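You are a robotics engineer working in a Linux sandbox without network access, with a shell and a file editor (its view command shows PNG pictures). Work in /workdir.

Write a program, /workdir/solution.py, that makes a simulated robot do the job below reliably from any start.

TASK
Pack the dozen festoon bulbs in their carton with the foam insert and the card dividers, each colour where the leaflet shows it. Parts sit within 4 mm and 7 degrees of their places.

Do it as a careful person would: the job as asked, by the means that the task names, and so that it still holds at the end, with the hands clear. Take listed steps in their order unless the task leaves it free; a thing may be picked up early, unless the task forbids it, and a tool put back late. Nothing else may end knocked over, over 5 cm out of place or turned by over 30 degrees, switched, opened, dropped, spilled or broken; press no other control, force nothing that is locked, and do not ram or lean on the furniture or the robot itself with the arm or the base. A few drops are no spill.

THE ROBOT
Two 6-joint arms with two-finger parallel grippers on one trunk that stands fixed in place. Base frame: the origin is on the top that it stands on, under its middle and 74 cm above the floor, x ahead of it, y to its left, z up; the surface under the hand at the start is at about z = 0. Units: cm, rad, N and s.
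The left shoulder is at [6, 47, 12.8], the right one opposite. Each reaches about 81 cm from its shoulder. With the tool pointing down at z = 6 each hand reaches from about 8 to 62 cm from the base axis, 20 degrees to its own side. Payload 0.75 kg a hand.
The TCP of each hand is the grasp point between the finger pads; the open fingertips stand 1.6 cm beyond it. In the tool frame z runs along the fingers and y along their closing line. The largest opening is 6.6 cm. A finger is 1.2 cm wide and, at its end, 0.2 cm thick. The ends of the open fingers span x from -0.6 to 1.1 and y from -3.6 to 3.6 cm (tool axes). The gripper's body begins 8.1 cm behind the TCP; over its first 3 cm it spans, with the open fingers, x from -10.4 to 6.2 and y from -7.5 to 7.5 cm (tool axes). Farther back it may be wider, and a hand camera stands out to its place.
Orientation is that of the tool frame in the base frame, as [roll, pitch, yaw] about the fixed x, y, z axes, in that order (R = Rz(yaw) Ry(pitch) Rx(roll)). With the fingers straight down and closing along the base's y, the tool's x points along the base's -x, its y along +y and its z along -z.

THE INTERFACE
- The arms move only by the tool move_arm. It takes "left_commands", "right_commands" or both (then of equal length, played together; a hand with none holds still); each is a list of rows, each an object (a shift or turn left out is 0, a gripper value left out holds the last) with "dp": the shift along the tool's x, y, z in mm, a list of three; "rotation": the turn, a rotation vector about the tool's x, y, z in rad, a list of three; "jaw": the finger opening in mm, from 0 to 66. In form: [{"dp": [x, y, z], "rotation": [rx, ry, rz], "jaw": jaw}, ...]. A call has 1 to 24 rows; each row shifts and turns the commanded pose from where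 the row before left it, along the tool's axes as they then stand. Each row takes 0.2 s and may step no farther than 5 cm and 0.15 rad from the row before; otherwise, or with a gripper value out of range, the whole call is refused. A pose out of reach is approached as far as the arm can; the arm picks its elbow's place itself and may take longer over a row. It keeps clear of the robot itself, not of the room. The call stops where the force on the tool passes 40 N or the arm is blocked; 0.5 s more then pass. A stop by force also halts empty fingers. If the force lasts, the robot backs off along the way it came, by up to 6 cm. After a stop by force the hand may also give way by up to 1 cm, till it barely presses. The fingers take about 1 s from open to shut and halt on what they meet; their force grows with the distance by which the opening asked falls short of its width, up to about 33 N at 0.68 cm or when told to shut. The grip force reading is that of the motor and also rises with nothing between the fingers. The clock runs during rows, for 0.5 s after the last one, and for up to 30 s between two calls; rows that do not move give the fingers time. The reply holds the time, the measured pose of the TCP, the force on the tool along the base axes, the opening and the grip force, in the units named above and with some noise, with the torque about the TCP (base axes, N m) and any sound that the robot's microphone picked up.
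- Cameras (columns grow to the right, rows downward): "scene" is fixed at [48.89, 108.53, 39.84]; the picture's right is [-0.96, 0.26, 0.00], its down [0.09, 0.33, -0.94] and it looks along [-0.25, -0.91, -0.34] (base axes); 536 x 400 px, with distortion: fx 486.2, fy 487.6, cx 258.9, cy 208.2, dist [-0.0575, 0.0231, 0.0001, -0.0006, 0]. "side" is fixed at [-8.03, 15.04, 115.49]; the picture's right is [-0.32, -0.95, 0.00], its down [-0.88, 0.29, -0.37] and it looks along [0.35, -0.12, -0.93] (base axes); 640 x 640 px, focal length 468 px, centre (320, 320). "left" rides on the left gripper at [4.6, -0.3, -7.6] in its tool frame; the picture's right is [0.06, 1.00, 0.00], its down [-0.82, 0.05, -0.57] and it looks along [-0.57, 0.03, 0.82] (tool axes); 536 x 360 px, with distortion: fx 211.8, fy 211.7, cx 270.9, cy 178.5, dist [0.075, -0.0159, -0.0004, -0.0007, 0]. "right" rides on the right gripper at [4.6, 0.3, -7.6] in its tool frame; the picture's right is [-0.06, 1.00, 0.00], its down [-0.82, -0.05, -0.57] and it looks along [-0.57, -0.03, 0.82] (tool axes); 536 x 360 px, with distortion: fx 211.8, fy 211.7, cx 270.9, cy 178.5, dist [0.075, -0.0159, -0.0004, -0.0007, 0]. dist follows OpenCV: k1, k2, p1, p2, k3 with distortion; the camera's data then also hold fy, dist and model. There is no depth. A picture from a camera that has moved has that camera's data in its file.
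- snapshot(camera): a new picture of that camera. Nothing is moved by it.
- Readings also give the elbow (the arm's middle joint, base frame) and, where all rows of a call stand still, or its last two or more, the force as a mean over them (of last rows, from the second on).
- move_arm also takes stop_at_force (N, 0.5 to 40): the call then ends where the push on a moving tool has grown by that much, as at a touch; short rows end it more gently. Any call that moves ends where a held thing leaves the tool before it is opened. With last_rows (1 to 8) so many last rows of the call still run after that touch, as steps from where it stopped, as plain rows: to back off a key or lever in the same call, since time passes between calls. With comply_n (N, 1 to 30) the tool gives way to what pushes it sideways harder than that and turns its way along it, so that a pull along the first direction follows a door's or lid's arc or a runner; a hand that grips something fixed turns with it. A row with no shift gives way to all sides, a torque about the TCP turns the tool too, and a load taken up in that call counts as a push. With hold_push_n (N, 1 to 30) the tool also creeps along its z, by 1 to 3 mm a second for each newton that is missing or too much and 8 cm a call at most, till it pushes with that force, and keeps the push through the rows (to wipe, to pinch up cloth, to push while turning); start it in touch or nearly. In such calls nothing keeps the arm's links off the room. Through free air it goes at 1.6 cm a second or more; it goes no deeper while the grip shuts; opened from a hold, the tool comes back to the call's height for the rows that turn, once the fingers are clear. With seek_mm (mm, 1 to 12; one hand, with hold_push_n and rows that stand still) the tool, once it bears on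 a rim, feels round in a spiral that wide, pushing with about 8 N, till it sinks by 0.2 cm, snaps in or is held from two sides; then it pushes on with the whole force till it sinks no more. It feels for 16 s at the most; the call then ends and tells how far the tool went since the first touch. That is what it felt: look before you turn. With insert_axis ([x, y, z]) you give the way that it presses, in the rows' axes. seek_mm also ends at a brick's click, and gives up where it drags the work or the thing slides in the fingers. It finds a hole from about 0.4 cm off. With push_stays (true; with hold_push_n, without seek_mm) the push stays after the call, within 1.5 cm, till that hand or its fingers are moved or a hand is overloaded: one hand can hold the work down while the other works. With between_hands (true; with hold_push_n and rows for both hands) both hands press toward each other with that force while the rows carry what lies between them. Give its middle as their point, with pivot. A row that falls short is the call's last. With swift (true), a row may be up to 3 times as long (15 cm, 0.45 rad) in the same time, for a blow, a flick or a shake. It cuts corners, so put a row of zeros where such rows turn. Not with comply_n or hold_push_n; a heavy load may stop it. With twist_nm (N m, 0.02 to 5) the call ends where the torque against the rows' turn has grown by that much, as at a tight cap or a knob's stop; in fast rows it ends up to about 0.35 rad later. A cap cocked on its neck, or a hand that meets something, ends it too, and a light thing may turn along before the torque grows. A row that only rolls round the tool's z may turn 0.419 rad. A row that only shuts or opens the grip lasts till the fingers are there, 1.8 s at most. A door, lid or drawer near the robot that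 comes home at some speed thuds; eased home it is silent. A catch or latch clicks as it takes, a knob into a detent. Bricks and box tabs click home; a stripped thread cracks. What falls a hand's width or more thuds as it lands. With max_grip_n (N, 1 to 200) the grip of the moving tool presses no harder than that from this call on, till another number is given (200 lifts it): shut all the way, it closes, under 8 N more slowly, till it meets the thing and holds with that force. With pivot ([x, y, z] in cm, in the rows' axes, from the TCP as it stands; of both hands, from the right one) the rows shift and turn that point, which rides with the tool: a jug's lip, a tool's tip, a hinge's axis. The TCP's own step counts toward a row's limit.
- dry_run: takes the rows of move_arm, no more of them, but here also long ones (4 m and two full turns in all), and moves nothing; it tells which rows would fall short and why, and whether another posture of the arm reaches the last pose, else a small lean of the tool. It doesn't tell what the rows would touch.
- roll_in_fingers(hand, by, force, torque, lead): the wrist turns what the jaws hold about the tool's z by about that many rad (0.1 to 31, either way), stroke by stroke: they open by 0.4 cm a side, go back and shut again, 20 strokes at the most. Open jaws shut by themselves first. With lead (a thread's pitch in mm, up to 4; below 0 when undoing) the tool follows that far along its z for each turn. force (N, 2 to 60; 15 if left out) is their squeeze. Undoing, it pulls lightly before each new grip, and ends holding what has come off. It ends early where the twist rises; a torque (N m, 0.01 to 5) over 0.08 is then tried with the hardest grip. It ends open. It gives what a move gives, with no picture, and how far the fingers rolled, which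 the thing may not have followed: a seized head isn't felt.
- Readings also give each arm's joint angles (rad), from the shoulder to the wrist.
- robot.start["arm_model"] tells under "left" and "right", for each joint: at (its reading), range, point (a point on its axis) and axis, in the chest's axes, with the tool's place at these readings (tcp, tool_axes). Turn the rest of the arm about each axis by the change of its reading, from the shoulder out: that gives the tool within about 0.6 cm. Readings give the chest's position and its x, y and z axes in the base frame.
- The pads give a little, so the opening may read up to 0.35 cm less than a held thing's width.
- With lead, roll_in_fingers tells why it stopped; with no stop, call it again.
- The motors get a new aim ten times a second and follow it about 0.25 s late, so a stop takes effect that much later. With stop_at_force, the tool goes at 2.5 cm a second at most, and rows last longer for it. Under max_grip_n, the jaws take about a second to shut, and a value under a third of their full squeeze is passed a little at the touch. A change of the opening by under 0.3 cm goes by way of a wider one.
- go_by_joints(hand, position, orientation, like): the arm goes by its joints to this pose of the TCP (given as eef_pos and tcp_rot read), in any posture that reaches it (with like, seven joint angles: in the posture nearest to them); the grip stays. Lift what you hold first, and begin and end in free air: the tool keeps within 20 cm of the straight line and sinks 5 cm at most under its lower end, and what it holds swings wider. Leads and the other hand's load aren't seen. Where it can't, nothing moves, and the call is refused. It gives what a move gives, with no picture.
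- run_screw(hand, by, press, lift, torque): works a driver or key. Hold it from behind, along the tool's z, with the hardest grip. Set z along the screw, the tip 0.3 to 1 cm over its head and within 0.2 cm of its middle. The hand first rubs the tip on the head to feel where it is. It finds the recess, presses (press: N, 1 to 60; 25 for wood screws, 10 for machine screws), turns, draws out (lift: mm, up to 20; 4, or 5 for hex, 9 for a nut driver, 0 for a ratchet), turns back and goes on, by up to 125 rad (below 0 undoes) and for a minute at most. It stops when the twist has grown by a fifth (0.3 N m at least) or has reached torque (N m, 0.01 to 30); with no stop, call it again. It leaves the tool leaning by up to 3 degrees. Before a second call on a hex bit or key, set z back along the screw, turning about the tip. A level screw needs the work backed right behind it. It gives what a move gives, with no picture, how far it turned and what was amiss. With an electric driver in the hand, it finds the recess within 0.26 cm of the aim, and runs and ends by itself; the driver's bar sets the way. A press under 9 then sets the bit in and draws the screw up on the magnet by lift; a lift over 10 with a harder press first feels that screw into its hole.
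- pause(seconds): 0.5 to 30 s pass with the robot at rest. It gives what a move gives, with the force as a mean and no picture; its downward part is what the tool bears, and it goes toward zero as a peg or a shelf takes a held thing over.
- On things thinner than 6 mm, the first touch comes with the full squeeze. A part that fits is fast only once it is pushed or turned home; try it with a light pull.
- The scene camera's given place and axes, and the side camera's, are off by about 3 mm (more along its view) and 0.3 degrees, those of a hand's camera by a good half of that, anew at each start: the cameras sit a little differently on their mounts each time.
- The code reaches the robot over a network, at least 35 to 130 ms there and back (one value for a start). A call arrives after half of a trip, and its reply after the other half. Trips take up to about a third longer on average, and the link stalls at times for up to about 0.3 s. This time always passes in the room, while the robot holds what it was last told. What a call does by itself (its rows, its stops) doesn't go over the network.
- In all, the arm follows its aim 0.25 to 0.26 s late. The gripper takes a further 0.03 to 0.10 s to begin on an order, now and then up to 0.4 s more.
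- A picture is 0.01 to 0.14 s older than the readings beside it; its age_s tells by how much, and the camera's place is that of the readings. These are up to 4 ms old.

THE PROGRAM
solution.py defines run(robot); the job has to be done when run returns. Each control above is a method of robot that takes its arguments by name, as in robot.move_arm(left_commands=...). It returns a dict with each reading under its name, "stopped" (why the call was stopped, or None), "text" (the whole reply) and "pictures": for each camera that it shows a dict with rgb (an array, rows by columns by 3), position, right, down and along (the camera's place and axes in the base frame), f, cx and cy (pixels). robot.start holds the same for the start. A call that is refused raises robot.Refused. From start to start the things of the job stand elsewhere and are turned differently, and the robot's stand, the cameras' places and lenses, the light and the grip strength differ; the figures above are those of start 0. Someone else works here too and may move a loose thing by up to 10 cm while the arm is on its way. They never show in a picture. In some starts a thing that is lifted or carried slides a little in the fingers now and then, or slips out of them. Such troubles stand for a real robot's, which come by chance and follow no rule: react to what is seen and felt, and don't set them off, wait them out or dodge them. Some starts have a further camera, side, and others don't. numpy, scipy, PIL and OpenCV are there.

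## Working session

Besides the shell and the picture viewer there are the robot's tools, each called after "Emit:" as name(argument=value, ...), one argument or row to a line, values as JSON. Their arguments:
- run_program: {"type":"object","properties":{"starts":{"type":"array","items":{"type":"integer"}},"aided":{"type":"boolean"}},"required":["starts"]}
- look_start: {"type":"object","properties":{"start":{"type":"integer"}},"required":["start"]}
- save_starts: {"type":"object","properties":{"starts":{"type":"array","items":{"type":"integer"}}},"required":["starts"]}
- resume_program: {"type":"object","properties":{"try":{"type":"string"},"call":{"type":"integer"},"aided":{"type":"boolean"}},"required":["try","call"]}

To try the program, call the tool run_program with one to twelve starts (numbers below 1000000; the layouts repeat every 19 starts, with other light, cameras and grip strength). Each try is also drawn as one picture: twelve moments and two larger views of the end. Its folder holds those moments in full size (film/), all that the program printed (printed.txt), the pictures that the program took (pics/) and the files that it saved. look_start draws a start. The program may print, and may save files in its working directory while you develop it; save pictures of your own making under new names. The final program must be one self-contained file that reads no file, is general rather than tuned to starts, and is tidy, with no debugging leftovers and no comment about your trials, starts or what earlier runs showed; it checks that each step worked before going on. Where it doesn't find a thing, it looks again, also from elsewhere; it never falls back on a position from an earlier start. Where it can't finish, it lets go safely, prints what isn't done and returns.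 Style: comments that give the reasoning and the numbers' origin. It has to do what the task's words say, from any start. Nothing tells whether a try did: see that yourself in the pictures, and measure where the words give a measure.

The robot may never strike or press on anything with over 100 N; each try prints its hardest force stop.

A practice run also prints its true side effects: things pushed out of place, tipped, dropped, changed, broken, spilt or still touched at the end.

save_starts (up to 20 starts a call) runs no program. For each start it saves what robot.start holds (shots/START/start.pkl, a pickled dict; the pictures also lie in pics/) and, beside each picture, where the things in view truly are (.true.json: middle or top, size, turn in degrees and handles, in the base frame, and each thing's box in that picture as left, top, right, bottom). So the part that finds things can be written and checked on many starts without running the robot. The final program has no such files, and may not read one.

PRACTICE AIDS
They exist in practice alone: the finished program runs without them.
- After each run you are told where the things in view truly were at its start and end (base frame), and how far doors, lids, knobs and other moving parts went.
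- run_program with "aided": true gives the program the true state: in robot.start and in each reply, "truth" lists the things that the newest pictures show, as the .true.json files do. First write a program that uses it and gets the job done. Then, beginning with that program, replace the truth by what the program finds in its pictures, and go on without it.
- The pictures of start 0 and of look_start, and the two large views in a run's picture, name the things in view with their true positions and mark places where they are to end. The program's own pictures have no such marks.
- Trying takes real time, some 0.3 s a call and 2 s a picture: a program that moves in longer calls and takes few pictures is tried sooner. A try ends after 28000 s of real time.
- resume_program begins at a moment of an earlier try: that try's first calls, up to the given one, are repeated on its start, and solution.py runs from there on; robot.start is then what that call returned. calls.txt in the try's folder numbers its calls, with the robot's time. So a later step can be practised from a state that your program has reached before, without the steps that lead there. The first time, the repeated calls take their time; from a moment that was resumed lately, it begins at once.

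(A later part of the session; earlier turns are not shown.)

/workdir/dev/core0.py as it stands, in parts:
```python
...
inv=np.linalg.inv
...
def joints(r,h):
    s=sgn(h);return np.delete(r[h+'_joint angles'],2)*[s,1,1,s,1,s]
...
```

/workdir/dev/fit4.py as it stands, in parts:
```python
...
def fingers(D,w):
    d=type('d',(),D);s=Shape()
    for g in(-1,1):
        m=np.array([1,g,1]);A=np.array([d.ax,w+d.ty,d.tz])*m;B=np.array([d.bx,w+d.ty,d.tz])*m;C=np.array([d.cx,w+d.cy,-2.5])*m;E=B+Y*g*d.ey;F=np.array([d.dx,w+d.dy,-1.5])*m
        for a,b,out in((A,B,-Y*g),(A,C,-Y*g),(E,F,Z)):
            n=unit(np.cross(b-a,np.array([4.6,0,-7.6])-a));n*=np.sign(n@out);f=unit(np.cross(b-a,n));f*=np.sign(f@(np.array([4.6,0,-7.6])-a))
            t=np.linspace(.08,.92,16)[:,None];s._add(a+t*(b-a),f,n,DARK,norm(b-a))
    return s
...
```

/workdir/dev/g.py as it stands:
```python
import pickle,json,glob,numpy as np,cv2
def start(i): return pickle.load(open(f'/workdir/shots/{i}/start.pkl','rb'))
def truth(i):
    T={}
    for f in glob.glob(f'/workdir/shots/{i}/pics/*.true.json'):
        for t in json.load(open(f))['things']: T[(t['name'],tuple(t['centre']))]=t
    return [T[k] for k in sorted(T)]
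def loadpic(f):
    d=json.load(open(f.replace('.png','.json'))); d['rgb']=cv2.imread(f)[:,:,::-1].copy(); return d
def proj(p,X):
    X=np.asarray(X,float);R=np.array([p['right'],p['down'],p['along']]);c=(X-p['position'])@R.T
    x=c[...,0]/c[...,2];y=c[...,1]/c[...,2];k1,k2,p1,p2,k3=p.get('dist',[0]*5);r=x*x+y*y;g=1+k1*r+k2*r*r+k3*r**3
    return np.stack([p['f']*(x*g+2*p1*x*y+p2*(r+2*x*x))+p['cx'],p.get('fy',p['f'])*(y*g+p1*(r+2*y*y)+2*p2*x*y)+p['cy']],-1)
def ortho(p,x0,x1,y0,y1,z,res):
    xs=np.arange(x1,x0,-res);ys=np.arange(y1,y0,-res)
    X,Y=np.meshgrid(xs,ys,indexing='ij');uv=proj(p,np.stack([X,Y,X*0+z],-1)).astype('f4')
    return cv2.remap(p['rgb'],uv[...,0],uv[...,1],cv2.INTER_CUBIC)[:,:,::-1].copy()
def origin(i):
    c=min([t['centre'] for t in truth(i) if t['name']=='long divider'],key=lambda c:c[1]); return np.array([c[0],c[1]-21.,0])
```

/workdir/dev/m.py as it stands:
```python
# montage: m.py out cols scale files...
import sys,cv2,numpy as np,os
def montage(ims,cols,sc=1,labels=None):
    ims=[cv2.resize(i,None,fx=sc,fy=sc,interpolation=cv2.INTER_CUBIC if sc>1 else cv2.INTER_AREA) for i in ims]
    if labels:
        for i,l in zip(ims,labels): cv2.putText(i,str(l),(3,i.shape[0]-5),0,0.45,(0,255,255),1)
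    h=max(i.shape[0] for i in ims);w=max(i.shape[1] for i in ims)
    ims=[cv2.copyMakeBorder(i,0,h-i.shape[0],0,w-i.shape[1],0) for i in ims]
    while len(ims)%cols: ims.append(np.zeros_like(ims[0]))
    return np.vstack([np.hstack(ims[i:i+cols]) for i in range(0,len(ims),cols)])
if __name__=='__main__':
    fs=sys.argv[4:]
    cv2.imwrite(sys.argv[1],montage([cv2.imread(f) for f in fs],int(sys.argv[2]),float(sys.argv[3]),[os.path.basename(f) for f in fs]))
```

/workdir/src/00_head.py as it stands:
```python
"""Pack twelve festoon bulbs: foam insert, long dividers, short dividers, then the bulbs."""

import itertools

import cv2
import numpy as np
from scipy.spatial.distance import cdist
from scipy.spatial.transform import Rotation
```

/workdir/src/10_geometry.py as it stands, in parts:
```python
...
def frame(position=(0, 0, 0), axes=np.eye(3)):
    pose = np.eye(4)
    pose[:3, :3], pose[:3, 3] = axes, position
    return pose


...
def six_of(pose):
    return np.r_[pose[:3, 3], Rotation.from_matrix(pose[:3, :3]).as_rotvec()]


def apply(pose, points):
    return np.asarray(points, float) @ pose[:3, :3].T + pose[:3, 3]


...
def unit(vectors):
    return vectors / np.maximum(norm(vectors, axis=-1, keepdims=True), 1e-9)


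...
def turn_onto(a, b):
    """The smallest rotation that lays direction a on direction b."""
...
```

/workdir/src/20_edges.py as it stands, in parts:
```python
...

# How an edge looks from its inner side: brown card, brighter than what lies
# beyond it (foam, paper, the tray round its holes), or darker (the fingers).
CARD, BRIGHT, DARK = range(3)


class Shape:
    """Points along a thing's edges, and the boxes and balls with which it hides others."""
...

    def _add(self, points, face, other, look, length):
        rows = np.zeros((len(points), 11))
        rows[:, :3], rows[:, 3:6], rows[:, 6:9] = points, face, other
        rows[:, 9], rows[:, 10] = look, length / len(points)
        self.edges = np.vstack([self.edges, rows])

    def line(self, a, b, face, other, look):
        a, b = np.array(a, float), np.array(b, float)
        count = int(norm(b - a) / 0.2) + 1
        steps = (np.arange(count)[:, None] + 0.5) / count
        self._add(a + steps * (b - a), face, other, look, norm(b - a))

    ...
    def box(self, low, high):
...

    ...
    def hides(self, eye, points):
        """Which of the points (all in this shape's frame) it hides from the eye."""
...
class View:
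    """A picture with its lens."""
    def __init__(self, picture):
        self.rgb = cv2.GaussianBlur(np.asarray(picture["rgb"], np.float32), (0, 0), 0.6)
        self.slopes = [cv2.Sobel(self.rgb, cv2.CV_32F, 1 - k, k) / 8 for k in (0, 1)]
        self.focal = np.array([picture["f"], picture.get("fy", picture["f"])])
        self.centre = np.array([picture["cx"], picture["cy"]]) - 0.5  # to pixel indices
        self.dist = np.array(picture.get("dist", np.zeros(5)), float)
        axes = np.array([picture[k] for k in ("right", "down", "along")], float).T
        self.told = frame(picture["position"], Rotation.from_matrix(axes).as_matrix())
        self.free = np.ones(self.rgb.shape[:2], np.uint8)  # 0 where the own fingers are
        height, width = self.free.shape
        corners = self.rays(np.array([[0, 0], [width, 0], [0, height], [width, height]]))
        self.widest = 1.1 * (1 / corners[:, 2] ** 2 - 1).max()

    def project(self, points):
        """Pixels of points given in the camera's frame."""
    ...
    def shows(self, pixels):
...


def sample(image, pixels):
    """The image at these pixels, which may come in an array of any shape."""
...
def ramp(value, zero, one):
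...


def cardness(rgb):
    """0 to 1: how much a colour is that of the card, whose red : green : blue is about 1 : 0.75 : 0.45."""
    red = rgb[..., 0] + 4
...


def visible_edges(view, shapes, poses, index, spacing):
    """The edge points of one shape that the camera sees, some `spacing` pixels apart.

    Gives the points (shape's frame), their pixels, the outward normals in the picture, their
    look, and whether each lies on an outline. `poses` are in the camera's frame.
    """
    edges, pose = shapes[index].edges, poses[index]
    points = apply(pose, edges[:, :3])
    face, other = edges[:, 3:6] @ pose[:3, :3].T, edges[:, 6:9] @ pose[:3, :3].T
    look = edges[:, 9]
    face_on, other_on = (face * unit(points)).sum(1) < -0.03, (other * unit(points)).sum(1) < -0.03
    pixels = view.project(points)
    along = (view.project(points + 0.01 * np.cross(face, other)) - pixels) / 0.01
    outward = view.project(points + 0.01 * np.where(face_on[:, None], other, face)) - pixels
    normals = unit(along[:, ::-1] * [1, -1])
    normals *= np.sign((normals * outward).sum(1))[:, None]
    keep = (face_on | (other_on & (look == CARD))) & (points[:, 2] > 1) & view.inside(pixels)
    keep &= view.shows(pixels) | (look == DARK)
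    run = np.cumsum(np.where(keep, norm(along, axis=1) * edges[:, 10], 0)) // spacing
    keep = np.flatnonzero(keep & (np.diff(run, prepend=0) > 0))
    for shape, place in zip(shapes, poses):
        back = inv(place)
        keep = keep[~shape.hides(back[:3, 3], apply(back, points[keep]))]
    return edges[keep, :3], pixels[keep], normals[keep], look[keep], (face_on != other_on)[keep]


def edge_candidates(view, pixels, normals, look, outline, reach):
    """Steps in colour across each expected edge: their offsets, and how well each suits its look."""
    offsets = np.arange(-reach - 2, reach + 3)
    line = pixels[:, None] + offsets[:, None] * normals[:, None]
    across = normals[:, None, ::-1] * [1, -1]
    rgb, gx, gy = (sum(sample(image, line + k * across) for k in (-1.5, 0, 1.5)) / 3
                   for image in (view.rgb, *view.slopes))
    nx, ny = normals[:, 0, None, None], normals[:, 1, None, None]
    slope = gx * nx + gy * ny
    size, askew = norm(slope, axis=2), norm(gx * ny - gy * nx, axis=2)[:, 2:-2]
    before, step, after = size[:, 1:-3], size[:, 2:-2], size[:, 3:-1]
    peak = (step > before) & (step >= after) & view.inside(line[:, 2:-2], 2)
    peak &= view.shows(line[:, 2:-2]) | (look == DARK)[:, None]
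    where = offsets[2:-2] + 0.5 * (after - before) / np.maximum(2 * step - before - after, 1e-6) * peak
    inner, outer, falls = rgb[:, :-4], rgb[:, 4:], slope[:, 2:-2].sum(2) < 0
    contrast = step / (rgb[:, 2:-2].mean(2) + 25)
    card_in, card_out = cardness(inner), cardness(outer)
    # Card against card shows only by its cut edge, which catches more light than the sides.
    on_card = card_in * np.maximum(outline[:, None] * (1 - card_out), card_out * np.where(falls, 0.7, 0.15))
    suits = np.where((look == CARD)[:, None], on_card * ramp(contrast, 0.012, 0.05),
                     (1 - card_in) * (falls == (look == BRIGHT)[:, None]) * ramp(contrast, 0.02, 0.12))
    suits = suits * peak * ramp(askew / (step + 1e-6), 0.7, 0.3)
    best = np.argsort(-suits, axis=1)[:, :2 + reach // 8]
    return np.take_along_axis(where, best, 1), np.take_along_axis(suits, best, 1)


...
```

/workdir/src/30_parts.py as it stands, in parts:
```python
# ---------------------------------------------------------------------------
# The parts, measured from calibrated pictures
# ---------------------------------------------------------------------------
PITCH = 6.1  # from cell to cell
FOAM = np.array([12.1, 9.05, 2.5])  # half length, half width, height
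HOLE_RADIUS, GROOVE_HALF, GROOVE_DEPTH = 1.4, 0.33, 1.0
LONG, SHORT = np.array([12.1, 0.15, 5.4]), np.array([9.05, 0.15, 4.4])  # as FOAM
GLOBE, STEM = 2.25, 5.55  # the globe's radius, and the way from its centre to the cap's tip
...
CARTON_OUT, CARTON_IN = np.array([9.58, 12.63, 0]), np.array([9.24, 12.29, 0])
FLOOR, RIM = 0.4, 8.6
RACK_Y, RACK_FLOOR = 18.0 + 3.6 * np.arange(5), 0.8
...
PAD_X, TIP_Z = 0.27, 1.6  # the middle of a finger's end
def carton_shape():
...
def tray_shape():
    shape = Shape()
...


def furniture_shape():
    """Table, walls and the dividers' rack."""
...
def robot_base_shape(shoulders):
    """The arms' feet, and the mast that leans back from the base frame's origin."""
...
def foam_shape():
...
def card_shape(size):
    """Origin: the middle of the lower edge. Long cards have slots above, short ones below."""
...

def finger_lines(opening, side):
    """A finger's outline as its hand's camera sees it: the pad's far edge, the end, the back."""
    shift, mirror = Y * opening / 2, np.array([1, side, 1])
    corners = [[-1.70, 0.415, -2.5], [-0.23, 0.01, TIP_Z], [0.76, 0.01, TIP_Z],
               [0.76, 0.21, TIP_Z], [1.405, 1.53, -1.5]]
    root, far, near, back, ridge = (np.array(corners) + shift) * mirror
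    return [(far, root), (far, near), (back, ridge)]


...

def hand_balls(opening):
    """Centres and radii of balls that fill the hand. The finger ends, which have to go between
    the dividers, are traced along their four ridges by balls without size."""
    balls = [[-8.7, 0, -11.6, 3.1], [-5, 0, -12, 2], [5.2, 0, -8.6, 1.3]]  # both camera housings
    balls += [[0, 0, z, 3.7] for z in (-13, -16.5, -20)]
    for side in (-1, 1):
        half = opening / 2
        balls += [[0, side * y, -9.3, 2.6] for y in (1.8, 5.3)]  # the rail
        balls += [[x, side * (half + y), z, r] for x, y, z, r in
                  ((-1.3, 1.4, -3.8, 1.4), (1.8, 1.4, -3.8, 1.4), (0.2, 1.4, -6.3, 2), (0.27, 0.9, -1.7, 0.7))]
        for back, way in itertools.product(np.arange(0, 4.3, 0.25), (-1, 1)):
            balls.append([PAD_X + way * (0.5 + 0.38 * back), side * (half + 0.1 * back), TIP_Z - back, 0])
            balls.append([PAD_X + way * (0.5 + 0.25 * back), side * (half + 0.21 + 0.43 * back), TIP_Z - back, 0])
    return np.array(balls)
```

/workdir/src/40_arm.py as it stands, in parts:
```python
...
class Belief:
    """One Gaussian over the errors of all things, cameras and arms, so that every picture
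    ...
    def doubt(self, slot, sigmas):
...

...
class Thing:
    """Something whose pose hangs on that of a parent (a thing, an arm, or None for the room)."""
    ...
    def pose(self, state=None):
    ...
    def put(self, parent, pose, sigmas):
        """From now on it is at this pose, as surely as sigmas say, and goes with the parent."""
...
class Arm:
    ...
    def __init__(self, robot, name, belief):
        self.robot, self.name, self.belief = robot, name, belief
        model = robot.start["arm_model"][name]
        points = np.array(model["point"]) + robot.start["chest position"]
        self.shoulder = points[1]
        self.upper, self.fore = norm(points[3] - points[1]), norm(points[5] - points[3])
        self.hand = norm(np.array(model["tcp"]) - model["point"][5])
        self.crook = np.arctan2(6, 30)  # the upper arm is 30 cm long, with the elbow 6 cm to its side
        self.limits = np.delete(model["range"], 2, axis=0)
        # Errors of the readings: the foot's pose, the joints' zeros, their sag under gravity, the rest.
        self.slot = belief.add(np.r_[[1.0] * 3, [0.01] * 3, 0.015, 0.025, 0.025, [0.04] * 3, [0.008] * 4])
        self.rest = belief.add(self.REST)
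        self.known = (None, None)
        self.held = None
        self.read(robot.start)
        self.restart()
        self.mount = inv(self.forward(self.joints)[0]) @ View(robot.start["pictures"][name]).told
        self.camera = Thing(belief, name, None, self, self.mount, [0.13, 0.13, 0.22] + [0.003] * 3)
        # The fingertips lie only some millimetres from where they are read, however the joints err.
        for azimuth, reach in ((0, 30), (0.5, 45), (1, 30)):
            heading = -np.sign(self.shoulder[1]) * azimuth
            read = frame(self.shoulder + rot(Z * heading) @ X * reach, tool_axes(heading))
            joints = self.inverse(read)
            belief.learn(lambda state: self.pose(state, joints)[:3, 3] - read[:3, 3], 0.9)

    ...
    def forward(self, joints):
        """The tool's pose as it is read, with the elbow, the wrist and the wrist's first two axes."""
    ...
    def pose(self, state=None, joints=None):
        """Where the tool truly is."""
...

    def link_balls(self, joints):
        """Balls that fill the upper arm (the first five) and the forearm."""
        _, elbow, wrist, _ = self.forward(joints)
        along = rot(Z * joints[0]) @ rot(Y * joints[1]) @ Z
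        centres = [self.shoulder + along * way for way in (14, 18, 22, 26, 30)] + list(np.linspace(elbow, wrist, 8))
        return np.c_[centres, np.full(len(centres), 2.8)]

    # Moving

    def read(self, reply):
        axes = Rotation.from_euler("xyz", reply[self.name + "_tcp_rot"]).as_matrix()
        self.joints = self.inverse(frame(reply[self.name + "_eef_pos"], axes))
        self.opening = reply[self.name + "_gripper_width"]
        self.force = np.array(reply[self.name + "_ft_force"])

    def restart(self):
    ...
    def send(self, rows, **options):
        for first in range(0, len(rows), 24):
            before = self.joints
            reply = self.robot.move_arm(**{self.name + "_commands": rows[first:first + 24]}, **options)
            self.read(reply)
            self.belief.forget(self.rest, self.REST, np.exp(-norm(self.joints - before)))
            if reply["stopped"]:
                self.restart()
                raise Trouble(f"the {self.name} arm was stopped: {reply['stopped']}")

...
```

View /workdir/v/a.png

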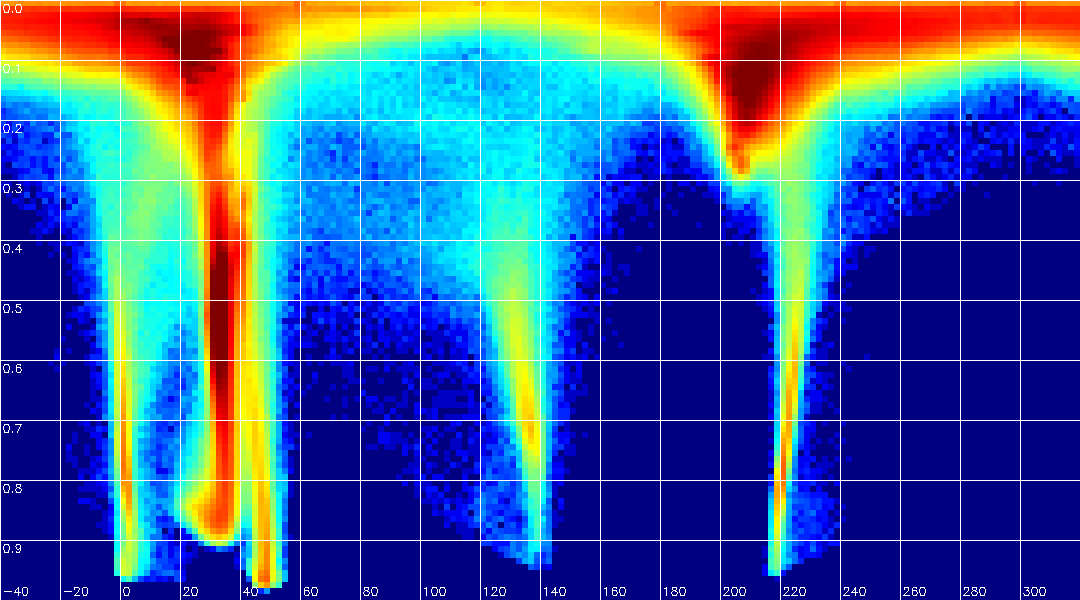

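```bash
cd /workdir; python3 - <<'E'
import re
p='src/20_edges.py';s=open(p).read()
s=s.replace('''# How an edge looks from its inner side: brown card, brighter than what lies
# beyond it (foam, paper, the tray round its holes), or darker (the fingers).
CARD, BRIGHT, DARK = range(3)
''','''# How an edge looks from its inner side: coloured glass, brown card, brighter than what
# lies beyond it (foam, paper, the tray round its holes), or darker (the fingers).
COLOURS = ("red", "yellow", "green", "blue")
CARD, BRIGHT, DARK = 4, 5, 6
''')
s=s.replace('''    def _add(self,''','''    def seen_from(self, eye):
        """A round thing's edges depend on where it is seen from."""
        return self

    def as_cover(self):
        cover = Shape()
        cover.boxes, cover.balls = self.boxes, self.balls
        return cover

    def add(self,''').replace('self._add(','self.add(')
s=s.replace('''def visible_edges(''','''def glassness(rgb):
    """0 to 1 for each of the four COLOURS. Yellow has narrow bounds since the card's hue comes up
    to 39 degrees, and blue needs more saturation than the 0.3 of the walls."""
    hsv = cv2.cvtColor(np.float32(rgb).reshape(-1, 1, 3) + 4, cv2.COLOR_RGB2HSV).reshape(rgb.shape)
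    off = abs((hsv[..., :1] - [2, 50, 132, 222] + 180) % 360 - 180)
    return (ramp(off / [18, 11.5, 35, 16], 1, 0.75) * ramp(hsv[..., 1:2] - [0.3, 0.45, 0.25, 0.33], 0, 0.12)
            * ramp(hsv[..., 2:], 12, 20))


def visible_edges(''')
s=s.replace('''    suits = np.where((look == CARD)[:, None], on_card * ramp(contrast, 0.012, 0.05),
                     (1 - card_in) * (falls == (look == BRIGHT)[:, None]) * ramp(contrast, 0.02, 0.12))
''','''    on_glass = ((glassness(inner) - glassness(outer)).clip(0) * (look[:, None, None] == range(4))).sum(2)
    on_grey = (1 - card_in) * (falls == (look == BRIGHT)[:, None])
    suits = np.where((look == CARD)[:, None], on_card * ramp(contrast, 0.012, 0.05),
                     np.where((look < CARD)[:, None], on_glass, on_grey) * ramp(contrast, 0.02, 0.12))
''')
open(p,'w').write(s)

p='src/30_parts.py';s=open(p).read()
a=s.index('def finger_lines');b=s.index('def hand_balls')
s=s[:a]+'''class BulbShape(Shape):
    """Origin: the globe's centre, with the cap towards -z."""

    # Radii of the neck at these distances from the globe's centre.
    NECK = np.array([[1.2, 1.6, 2.0, 2.5, 3.1], [1.9, 1.66, 1.47, 1.37, 1.33]])

    def __init__(self, colour):
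        super().__init__()
        self.colour = colour
        self.balls = [(0 * Z, GLOBE - 0.03), (-2.6 * Z, 1.28), (-4.2 * Z, 1.28)]

    def seen_from(self, eye):
        shape = self.as_cover()
        turn = np.arange(120) * np.pi / 60
        share = min(GLOBE / norm(eye), 0.9)
        ring = np.c_[np.cos(turn), np.sin(turn), 0 * turn] @ turn_onto(Z, eye).T
        normals = ring * np.sqrt(1 - share ** 2) + unit(eye) * share
        rays = unit(GLOBE * normals - eye)
        # Where the neck lies behind the globe's rim there is no edge to see.
        clear = np.min([norm(np.cross(-way * Z - eye, rays), axis=1) - radius
                        for way, radius in self.NECK.T[2:]], axis=0) > 0.15
        normals = normals[clear]
        points = GLOBE * normals
        way = np.linspace(1.5, 2.9, 12)
        radius = np.interp(way, *self.NECK)
        slope = -np.gradient(radius, way)
        cosine = (radius + slope * (eye[2] + way)) / max(norm(eye[:2]), 1e-6)
        seen = abs(cosine) < 0.9
        for side in (-1, 1):
            turn = np.arctan2(eye[1], eye[0]) + side * np.arccos(cosine[seen])
            out = np.c_[np.cos(turn), np.sin(turn)]
            points = np.vstack([points, np.c_[out * radius[seen, None], -way[seen]]])
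            normals = np.vstack([normals, unit(np.c_[out, -slope[seen]])])
        shape.add(points, unit(eye - points), normals, self.colour, 0.12 * len(points))
        return shape


class FingerShape(Shape):
    """An arm's fingers as its own camera sees them."""

    def __init__(self, arm):
        super().__init__()
        self.arm = arm

    def corners(self, side):
        """The root of the pad's far edge, three corners of the end, and the ridge on the back."""
        corners = [[-1.70, 0.415, -2.5], [-0.23, 0.01, TIP_Z], [0.76, 0.01, TIP_Z],
                   [0.76, 0.21, TIP_Z], [1.405, 1.53, -1.5]]
        return (corners + Y * self.arm.opening / 2) * [1, side, 1]

    def seen_from(self, eye):
        shape = Shape()
        for side in (-1, 1):
            root, far, near, back, ridge = self.corners(side)
            for a, b, outward in ((far, root, -side * Y), (far, near, -side * Y), (back, ridge, Z)):
                other = unit(np.cross(b - a, eye - a))
                face = unit(np.cross(other, b - a))
                shape.line(a + 0.06 * (b - a), b - 0.06 * (b - a), face, other * np.sign(other @ outward), DARK)
        return shape

    def blot_out(self, view, pose):
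        """Mark where the fingers, and the rail behind them, cover the picture."""
        for side in (-1, 1):
            root, far, near, back, ridge = view.project(apply(pose, self.corners(side)))
            outline = [far + 9 * (root - far), far, near, back, ridge, ridge + [side * 600, 0], ridge + [side * 600, 900]]
            cv2.fillPoly(view.free, [np.int32(outline)], 0)
        view.free = cv2.erode(view.free, np.ones((11, 11), np.uint8))


'''+s[b:]
open(p,'w').write(s)
E
cat > src/50_scene.py <<'E'


# ---------------------------------------------------------------------------
# Finding and following things
# ---------------------------------------------------------------------------


def flat(shift, turn):
    """Doubts about a thing that lies on the table."""
    return [shift, shift, 0.02, 0.001, 0.001, turn]


class Scene:
    def __init__(self, robot):
        self.robot, self.belief, self.things = robot, Belief(), []
        self.left, self.right = self.arms = [Arm(robot, name, self.belief) for name in ("left", "right")]
        self.left.other, self.right.other = self.right, self.left
        self.cameras = {name: Thing(self.belief, name, None, None, View(picture).told, [0.3, 0.3, 0.6] + [0.006] * 3)
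                        for name, picture in robot.start["pictures"].items() if name in ("scene", "side")}
        self.fixed = sorted(self.cameras, reverse=True)
        self.cameras.update(left=self.left.camera, right=self.right.camera)
        self.feet = self.add("robot", robot_base_shape([arm.shoulder for arm in self.arms]))
        self.bench = self.add("bench", furniture_shape())
        self.carton = self.add("carton", carton_shape(), self.bench)
        self.tray = self.add("tray", tray_shape(), self.bench, np.eye(4), flat(0.2, 0.008))
        self.rack = Thing(self.belief, "rack", None, self.bench, np.eye(4), flat(0.2, 0.008))
        self.cards = [self.add("long divider" if k < 2 else "short divider", card_shape(LONG if k < 2 else SHORT),
                               self.rack, frame([0, y, RACK_FLOOR]), [0.1, 0.04, 0.02, 0.03, 0.001, 0.004])
                      for k, y in enumerate(RACK_Y)]
        self.foam = self.leaflet = None
        self.bulbs = []

    def add(self, *description):
        self.things.append(Thing(self.belief, *description))
        return self.things[-1]

    def picture(self, name, taken=None):
        view = View((taken or self.robot.snapshot(camera=name))["pictures"][name])
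        view.camera = self.cameras[name]
        if view.camera.parent:
            view.camera.parent.fingers.shape.blot_out(view, inv(view.camera.pose()) @ view.camera.parent.pose())
        return view

    def fit(self, view, things, least=0.45):
        """Correct the belief by these things' edges. Gives, for each thing that is in view, the
        share of its edges that was met. One that meets under the least is left out of the fit."""
        own = view.camera.parent
        things, shares = list(things) + ([own.fingers] if own else []), {}
        arms = Shape()
        arms.balls = [(ball[:3], ball[3]) for arm in self.arms if arm is not own
                      for ball in arm.balls(arm.joints) if ball[3] > 0]
        # Lens and lighting shift the edges a little, and differently for each picture.
        self.belief.doubt(view.camera.slot, [0.005] * 3 + [0.0003] * 3)
        camera = view.camera.pose()
        while things:
            covers = [thing for thing in self.things if thing not in things]
            shapes = [thing.shape.seen_from((inv(thing.pose()) @ camera)[:3, 3]) for thing in things]
            shapes += [thing.shape.as_cover() for thing in covers] + [arms]
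            still = [inv(camera) @ thing.pose() for thing in covers] + [inv(camera)]

            def poses_at(state):
                back = inv(view.camera.pose(state))
                return [back @ thing.pose(state) for thing in things] + list(back @ camera @ still)

            mean, cov, tally = align(view, shapes, poses_at, self.belief.mean, self.belief.cov)
            shares.update({thing: met / count for thing, (met, count) in zip(things, tally) if count >= 8})
            strays = [thing for thing, (met, count) in zip(things, tally) if met < least * count]
            if not strays:
                self.belief.mean, self.belief.cov = mean, cov
                break
            things = [thing for thing in things if thing not in strays]
        return shares

    def look(self, name, things, least=0.45):
        return self.fit(self.picture(name), things, least)

    def spot_bench(self, views):
        """Put the carton and the racked dividers where their outline covers the most brown."""
        solid = Shape()
        solid.box(-CARTON_OUT + 2 * Z, CARTON_OUT + RIM * Z)
        solid.box([-SHORT[0], RACK_Y[0], 2], [SHORT[0], RACK_Y[-1], 5])
        probes = []
        for view in views:
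            pixels = np.mgrid[4:view.free.shape[1]:7, 4:view.free.shape[0]:7].reshape(2, -1).T
            pixels = pixels[view.shows(pixels)]
            camera = view.camera.pose()
            probes.append((camera[:3, 3], apply(camera, 300 * view.rays(pixels)), cardness(sample(view.rgb, pixels)) - 0.5))

        def cover(place):
            back = inv(frame([*place[:2], 0], rot(Z * place[2])))
            return sum(brown[solid.hides(apply(back, eye), apply(back, ends))].sum() for eye, ends, brown in probes)

        best = max(itertools.product(range(18, 52, 3), range(-24, 25, 3), [0]), key=cover)
        for step in (1.5, 1.5, 0.7):
            best = max(best + np.array(list(itertools.product((-1, 0, 1), repeat=3))) * [1, 1, 0.05] * step, key=cover)
        self.bench.put(None, frame([*best[:2], 0], rot(Z * best[2])), [1.5, 1.5, 0, 0, 0, 0.06])

    def spot_foam(self, views):
        """Put the foam where its top's edges match best in these pictures, laid flat on its plane."""
        cell = 0.25
        ground = np.mgrid[5:75:cell, 5:85:cell, FOAM[2]:FOAM[2] + 1][..., 0].transpose(1, 2, 0)
        slopes = 0
        for view in views:
            points = apply(inv(view.camera.pose()), ground)
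            pixels = view.project(points)
            light = cv2.GaussianBlur(np.log(sample(view.rgb, pixels).min(2) + 30), (0, 0), 1)
            slope = np.stack(np.gradient(light), -1) * (view.shows(pixels) & (points[..., 2] > 1))[..., None]
            slopes = slopes + np.float32(cv2.GaussianBlur(slope / (norm(slope, axis=2, keepdims=True) + 0.03), (0, 0), 1.2))
        edges = foam_shape().edges
        # The grooves' two sides cancel at this coarseness.
        edges = edges[abs(abs(edges[:, 1]) - PITCH / 2) > 2 * GROOVE_HALF]
        half, found = int(16 / cell), []
        for yaw in np.arange(60) * np.pi / 60:
            axes = rot(Z * yaw)
            pattern = np.zeros((2 * half + 1, 2 * half + 1, 2), np.float32)
            spots = np.int32(np.round(edges[:, :3] @ axes[:2].T / cell)) + half
            np.add.at(pattern, tuple(spots.T), -edges[:, 6:9] @ axes[:2].T / len(edges))
            match = cv2.matchTemplate(slopes, pattern, cv2.TM_CCORR)
            row, column = np.unravel_index(match.argmax(), match.shape)
            found.append((match.max(), frame(ground[row + half, column + half] * [1, 1, 0], axes)))
        self.foam = self.foam or self.add("foam insert", foam_shape())
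        self.foam.put(None, max(found, key=lambda pair: pair[0])[1], flat(0.8, 0.05))
E
python3 - <<'E'
p='/workdir/src/40_arm.py';s=open(p).read()
s=s.replace('''        # The fingertips lie only''','''        self.fingers = Thing(belief, "fingers", FingerShape(self), self)
        # The fingertips lie only''')
s=s.replace("        self.held = None\n","        self.held = self.other = None\n")
a=s.index('    def link_balls');b=s.index('    # Moving')
s=s[:a]+'''    def balls(self, joints, opening=None):
        """Centres and radii of balls that fill the upper arm (the first five), forearm and hand."""
        _, elbow, wrist, _ = self.forward(joints)
        along = rot(Z * joints[0]) @ rot(Y * joints[1]) @ Z
        links = [self.shoulder + along * way for way in (14, 18, 22, 26, 30)] + list(np.linspace(elbow, wrist, 8))
        hand = hand_balls(round(self.opening if opening is None else opening, 1))
        return np.r_[np.c_[links, np.full(len(links), 2.8)], np.c_[apply(self.pose(None, joints), hand[:, :3]), hand[:, 3]]]

'''+s[b:]
s=s.replace('''            self.read(reply)
''','''            self.read(reply)
            self.other.read(reply)
''')
open(p,'w').write(s)
p='/workdir/src/30_parts.py';s=open(p).read()
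s=s.replace("def hand_balls","@functools.lru_cache(None)\ndef hand_balls")
open(p,'w').write(s)
p='/workdir/src/00_head.py';s=open(p).read()
s=s.replace("import itertools","import functools\nimport itertools")
open(p,'w').write(s)
p='/workdir/src/20_edges.py';s=open(p).read()
s=s.replace("        self.free = np.ones(","        self.camera = None\n        self.free = np.ones(")
open(p,'w').write(s)
E
cat > dev/lib1.py <<'E'
import sys,time;sys.path.insert(0,'/workdir/dev')
from g import *
from m import montage
import glob as _g
for f in sorted(_g.glob('/workdir/src/*.py')): exec(compile(open(f).read(),f,'exec'))
np.set_printoptions(precision=3,suppress=True,linewidth=170)
def draw(view,shapes,poses,sc=2):
    im=cv2.resize(view.rgb[:,:,::-1].clip(0,255).astype('u1'),None,fx=sc,fy=sc,interpolation=cv2.INTER_CUBIC)
    for k,s in enumerate(shapes):
        if not len(s.edges): continue
        P,px,n,look,ol=visible_edges(view,shapes,poses,k,5)
        if not len(P): continue
        w,su=edge_candidates(view,px,n,look,ol,6);m=(su*np.exp(-.5*(w/.7)**2)).max(1)
        for p,a in zip(px,m): cv2.circle(im,tuple((((p+.5)*sc-.5)*16).astype(int).tolist()),14,(0,255,0) if a>.12 else (255,0,255),-1,cv2.LINE_AA,4)
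    cv2.drawContours(im,[(c*sc).astype('i4') for c in cv2.findContours(view.free,1,1)[0]],-1,(255,128,0),1)
    return im
IMS=[]
_align=align
def align(view,shapes,poses_at,mean,cov):
    r=_align(view,shapes,poses_at,mean,cov)
    if DRAW: IMS.append(draw(view,shapes,poses_at(r[0]),DRAW))
    return r
DRAW=0
class Fake:
    class Refused(Exception): pass
    def __init__(s,i): s.start=start(i)
def sh(d): return ' '.join(f'{t.name[:2]}{v:.2f}' for t,v in d.items())
E
cat > dev/t2.py <<'E'
import lib1
from lib1 import *
noside='n' in sys.argv
for i in range(int(sys.argv[1]),int(sys.argv[2])):
    t=time.time();R=Fake(i)
    if noside: del R.start['pictures']['side']
    S=Scene(R);V={n:S.picture(n,R.start) for n in S.fixed+['left','right']}
    S.spot_bench(V.values());o=origin(i)+[0,3,0];e0=(six_of(S.bench.pose())-np.r_[o,0,0,0])[[0,1,5]]
    S.spot_foam([V[n] for n in S.fixed]);T=[t for t in truth(i) if t['name']=='foam insert']
    def fe():
        if not T: return None
        s=six_of(S.foam.pose());return np.r_[s[:2]-T[0]['centre'][:2],(np.degrees(s[5])-T[0]['yaw']+45)%90-45]
    f0=fe();t1=time.time()
    out=[sh(S.fit(v,[S.carton,S.tray,*S.cards,S.foam])) for v in V.values()]
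    print(i,e0,(six_of(S.rack.pose())-np.r_[o,0,0,0])[[0,1,5]],f0,fe(),'%.1f %.1f'%(t1-t,time.time()-t1));print('     ',' | '.join(out))
E
cd dev; OMP_NUM_THREADS=1 python3 t2.py 0 8
```

```text
0 [-0.3    0.7    0.035] [-0.37   0.411 -0.001] [-0.25  1.05 -1.  ] [-0.301  0.427 -0.128] 1.7 2.3
      ca0.75 tr0.88 lo0.77 lo0.70 sh0.81 sh0.95 sh0.60 fo0.86 | ca0.66 tr0.25 lo0.73 lo0.68 sh0.84 sh0.86 sh0.66 fo0.99 | ca0.90 lo0.98 lo1.00 sh1.00 sh0.94 sh0.96 fo1.00 fi0.94 | ca0.73 tr0.92 fi0.75
1 [-0.8   0.   -0.04] [-0.076  0.067  0.002] [ 0.45  0.5  -1.  ] [-0.069  0.03   0.071] 1.3 2.7
      ca0.76 tr0.57 lo0.56 lo0.68 sh0.79 sh0.79 sh0.85 fo0.98 | ca0.55 tr0.32 lo0.57 lo0.64 sh0.97 sh0.86 sh0.59 fo0.97 | ca0.79 tr0.27 lo0.93 lo0.93 sh0.85 sh1.00 sh0.98 fo0.95 fi0.73 | ca0.77 tr0.62 fi0.59
2 [-0.7  0.8  0. ] [-0.08   0.126  0.003] [-0.3  0.2 -1. ] [-0.114  0.102  0.406] 1.5 1.9
      ca0.70 tr0.77 lo0.69 lo0.62 sh0.88 sh0.89 sh0.50 fo0.81 | ca0.58 tr0.50 lo0.71 lo0.81 sh0.85 sh0.81 sh0.56 fo0.99 | ca0.93 lo0.90 lo0.88 sh0.96 sh1.00 sh0.88 fo0.99 fi0.81 | ca0.89 tr0.92 fi0.49
3 [ 0.7  -1.   -0.04] [ 0.254 -0.4   -0.001] [ 0.15 -0.1   0.  ] [ 0.276 -0.457  0.308] 1.4 2.0
      ca0.63 tr0.50 lo0.78 lo0.65 sh0.78 sh0.65 sh0.47 fo0.88 | ca0.58 tr0.26 lo0.43 lo0.30 sh0.43 sh0.60 sh0.70 fo0.97 | ca0.89 lo0.97 lo0.84 sh0.98 sh0.97 sh0.92 fo1.00 fi0.75 | ca0.76 tr0.76 lo0.94 lo1.00 fi0.57
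4 [ 0.    -1.7   -0.035] [ 0.35  -0.411 -0.002] [ 0.5 -0.2 -1. ] [ 0.428 -0.444 -0.192] 1.3 1.6
      ca0.81 tr0.68 lo0.86 lo0.82 sh1.00 sh0.91 sh0.86 fo1.00 | ca0.64 tr0.63 lo0.50 lo0.64 sh0.73 sh0.81 sh0.50 fo0.97 | ca0.84 lo0.97 lo0.93 sh0.97 sh0.97 sh0.85 fo0.96 fi0.86 | ca0.78 tr0.77 fi0.60
5 [-0.8   -1.    -0.035] [-0.285 -0.252 -0.001] [-0.65 -0.15 -1.  ] [-0.328 -0.198 -0.461] 1.3 2.1
      ca0.64 tr0.60 lo0.68 lo0.55 sh0.82 sh0.74 sh0.59 fo0.92 | ca0.56 tr0.42 lo0.65 lo0.61 sh0.83 sh0.86 sh0.49 fo0.97 | ca0.74 tr0.59 lo0.91 lo0.86 sh0.87 sh0.87 sh0.88 fo0.98 fi0.81 | ca0.73 tr0.77 fi0.63
6 [0.  0.7 0. ] [-0.218  0.085  0.   ] [-0.45  0.1   0.  ] [-0.169  0.112 -0.298] 1.3 1.9
      ca0.71 tr0.89 lo0.79 lo0.75 sh0.97 sh0.92 sh0.68 fo0.90 | ca0.59 tr0.50 lo0.61 lo0.52 sh0.60 sh0.85 sh0.52 fo0.96 | ca0.84 lo1.00 lo1.00 sh1.00 sh0.98 sh0.87 fo0.99 fi1.00 | ca0.88 tr1.00 lo1.00 fi0.43
7 [-0.8 -1.7  0. ] [-0.064 -0.289  0.   ] [-0.7   0.05  0.  ] [-0.131 -0.308  0.271] 1.3 2.9
      ca0.85 tr0.74 lo0.54 lo0.84 sh0.96 sh0.94 sh0.78 fo1.00 | ca0.65 tr0.30 lo0.46 lo0.52 sh0.77 sh0.91 sh0.57 fo0.95 | ca0.88 lo0.97 lo0.97 sh0.97 sh1.00 sh0.85 fo0.98 fi0.89 | ca0.90 tr0.78 lo1.00 lo0.47 sh0.44 fi0.69
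```

```bash
cd /workdir/dev; (OMP_NUM_THREADS=1 python3 t2.py 8 38 | grep -v '^  ' > ../v/o1.txt &) ; OMP_NUM_THREADS=1 python3 t2.py 0 38 n | grep -v '^  '; cat ../v/o1.txt
cat > t3.py <<'E'
import lib1
from lib1 import *
ims=[]
for i in (1,6):
    R=Fake(i);S=Scene(R);V={n:S.picture(n,R.start) for n in S.fixed+['left','right']}
    S.spot_bench(V.values());S.spot_foam([V[n] for n in S.fixed])
    for n,v in V.items():
        lib1.DRAW=1.6;S.fit(v,[S.carton,S.tray,*S.cards,S.foam])
        if n in('left','right'): ims.append(IMS[-1])
cv2.imwrite('../v/a.png',montage(ims,2))
E
OMP_NUM_THREADS=1 python3 t3.py
```

```text
0 [-0.3    0.7    0.035] [-0.235  0.463 -0.001] [-0.25  1.3  -1.  ] [-0.163  0.462 -0.145] 1.0 1.8
1 [-1.5   0.   -0.04] [ 0.061 -0.06   0.001] [ 0.7  -1.25 -1.  ] [ 0.096 -0.135 -0.164] 1.0 2.4
2 [-0.8  2.2  0. ] [-0.063  0.375  0.002] [-0.55  0.45 -1.  ] [-0.055  0.355  0.311] 0.9 1.4
3 [ 0.8   -1.    -0.035] [ 0.231 -0.53  -0.003] [ 0.15 -0.6   0.  ] [ 0.326 -0.591  0.223] 0.9 1.7
4 [ 0.    -1.8   -0.035] [ 0.344 -0.534 -0.002] [ 0.25 -0.7  -1.  ] [ 0.438 -0.588 -0.245] 1.1 1.7
5 [-1.5   -1.    -0.035] [-0.373 -0.254 -0.002] [-0.9  -0.15 -1.  ] [-0.418 -0.182 -0.576] 1.2 2.8
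6 [0.8  0.7  0.04] [-0.035  0.219  0.   ] [-0.45  0.6   0.  ] [-0.021  0.301 -0.271] 1.2 2.1
7 [-2.2   -1.8   -0.035] [-0.276 -0.361 -0.002] [-0.7  0.3  0. ] [-0.211 -0.369  0.097] 0.9 2.4
8 [ 0.  -0.5  0. ] [ 0.218 -0.301  0.001] [ 0.6 -0.3 -1. ] [ 0.146 -0.335 -0.002] 1.0 1.6
9 [ 0.7 -0.2  0. ] [ 0.065 -0.029  0.001] [-0.45  0.4   1.  ] [-0.014 -0.021  0.489] 0.9 2.6
10 [ 0.    0.5  -0.04] [0.377 0.398 0.003] [0.55 0.4  0.  ] [0.18  0.388 0.008] 1.6 1.5
11 [-0.2    0.8    0.185] [1.025 1.235 0.182] [-0.05 -0.75  0.  ] [ 0.23  -1.346 -0.007] 1.0 2.0
12 [0. 0. 0.] [0.148 0.446 0.005] [ 0.05  0.8  -0.  ] [-0.064  0.429 -0.004] 1.0 1.7
13 [ 0. -1.  0.] [-0.201 -0.091  0.002] [-0.45 -0.05 -1.  ] [-0.25  -0.091  0.392] 1.0 2.1
14 [ 0.7  -0.2   0.04] [-0.218  0.206 -0.001] [-0.55 -0.1   1.  ] [-0.226  0.097 -0.017] 1.0 2.0
15 [ 0.8 -0.5  0. ] [0.053 0.036 0.002] [ 0.2  -0.45 -1.  ] [-0.017  0.021 -0.193] 1.1 2.3
16 [-1.5   -0.3    0.035] [-0.111 -0.148  0.001] [0.2 0.  1. ] [-0.332 -0.119  0.208] 1.2 1.7
17 [ 0.7   -0.3    0.035] [-0.172 -0.357  0.004] [-0.45 -0.2   0.  ] [-0.336 -0.357  0.544] 0.9 1.6
18 [-0.7  -1.    0.04] [-0.288  0.241 -0.001] [-0.8   0.45  1.  ] [-0.15   0.231  0.205] 1.2 1.5
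19 [0.5  0.   0.04] [-0.064  0.279  0.005] [ 0.   0.3 -1. ] [-0.251  0.365  0.059] 0.9 2.1
20 [0. 0. 0.] [ 0.41  -0.199  0.   ] [ 0.6  -0.75 -1.  ] [ 0.397 -0.272  0.036] 1.3 2.9
21 [0.7 1.5 0. ] [0.015 0.137 0.005] [-1.05 -0.55 -1.  ] [-0.126  0.097  0.437] 1.4 2.0
22 [ 0.7  -1.   -0.04] [ 0.16  -0.15   0.002] [-0.25  0.65  0.  ] [ 0.14  -0.229  0.303] 1.0 1.9
23 [ 0.7   -1.8    0.035] [-0.112 -0.483  0.002] [-0.25 -0.45 -1.  ] [-0.198 -0.45  -0.02 ] 0.9 1.9
24 [-0.8   -1.7   -0.035] [-0.218 -0.056  0.001] [-1.15  0.6  -1.  ] [-0.411  0.038 -0.289] 1.2 2.4
25 [0.  0.7 0. ] [0.07  0.09  0.003] [-0.45  0.1   0.  ] [-0.034  0.022 -0.35 ] 1.2 2.2
26 [-2.2   -1.8   -0.035] [ 0.638 -0.358  0.007] [0.55 0.05 0.  ] [ 0.256 -0.352  0.647] 1.2 2.4
27 [ 0.8  -1.2   0.04] [ 0.155 -0.043  0.007] [ 0.35  0.2  -1.  ] [-0.086 -0.133  0.22 ] 1.0 2.2
28 [ 0.7 -1.   0. ] [ 0.293 -0.166  0.001] [ 0.05 -0.1   1.  ] [ 0.288 -0.218  0.219] 1.4 2.6
29 [0.7 1.2 0. ] [0.376 0.202 0.004] [ 0.05 -0.1   0.  ] [ 0.145  0.247 -0.064] 1.3 2.5
30 [0.5   1.5   0.185] [-0.044  0.558  0.   ] [-0.05 -0.25  0.  ] [-0.019  0.464 -0.163] 1.3 2.0
31 [-0.7    0.    -0.035] [ 0.008  0.134 -0.003] [ 0.3   0.05 -0.  ] [ 0.192  0.104 -0.461] 0.9 1.5
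32 [ 0.    -0.3    0.035] [-0.155 -0.004  0.004] [-0.45  0.2  -1.  ] [-0.307  0.059  0.543] 0.9 1.3
33 [ 0.7   -0.3    0.035] [-0.659  0.497  0.001] [-2.8  0.9  1. ] [-0.758  0.445  0.162] 0.9 1.7
34 [0.8 0.2 0. ] [-0.006 -0.142 -0.002] [ 0.45 -1.2  -1.  ] [ 0.113 -0.13  -0.499] 0.9 1.6
35 [-1.5   -0.3    0.035] [ 0.144 -0.032  0.002] [0.2 0.  1. ] [-0.092 -0.145  0.268] 1.2 2.1
36 [ 0.7   -0.3    0.035] [-0.114  0.032  0.004] [-0.45  0.55  0.  ] [-0.326 -0.002  0.511] 1.4 1.9
37 [-1.5   -0.3   -0.035] [-0.179  0.32  -0.   ] [-0.3  0.6  1. ] [-0.153  0.241  0.169] 1.1 1.7
```

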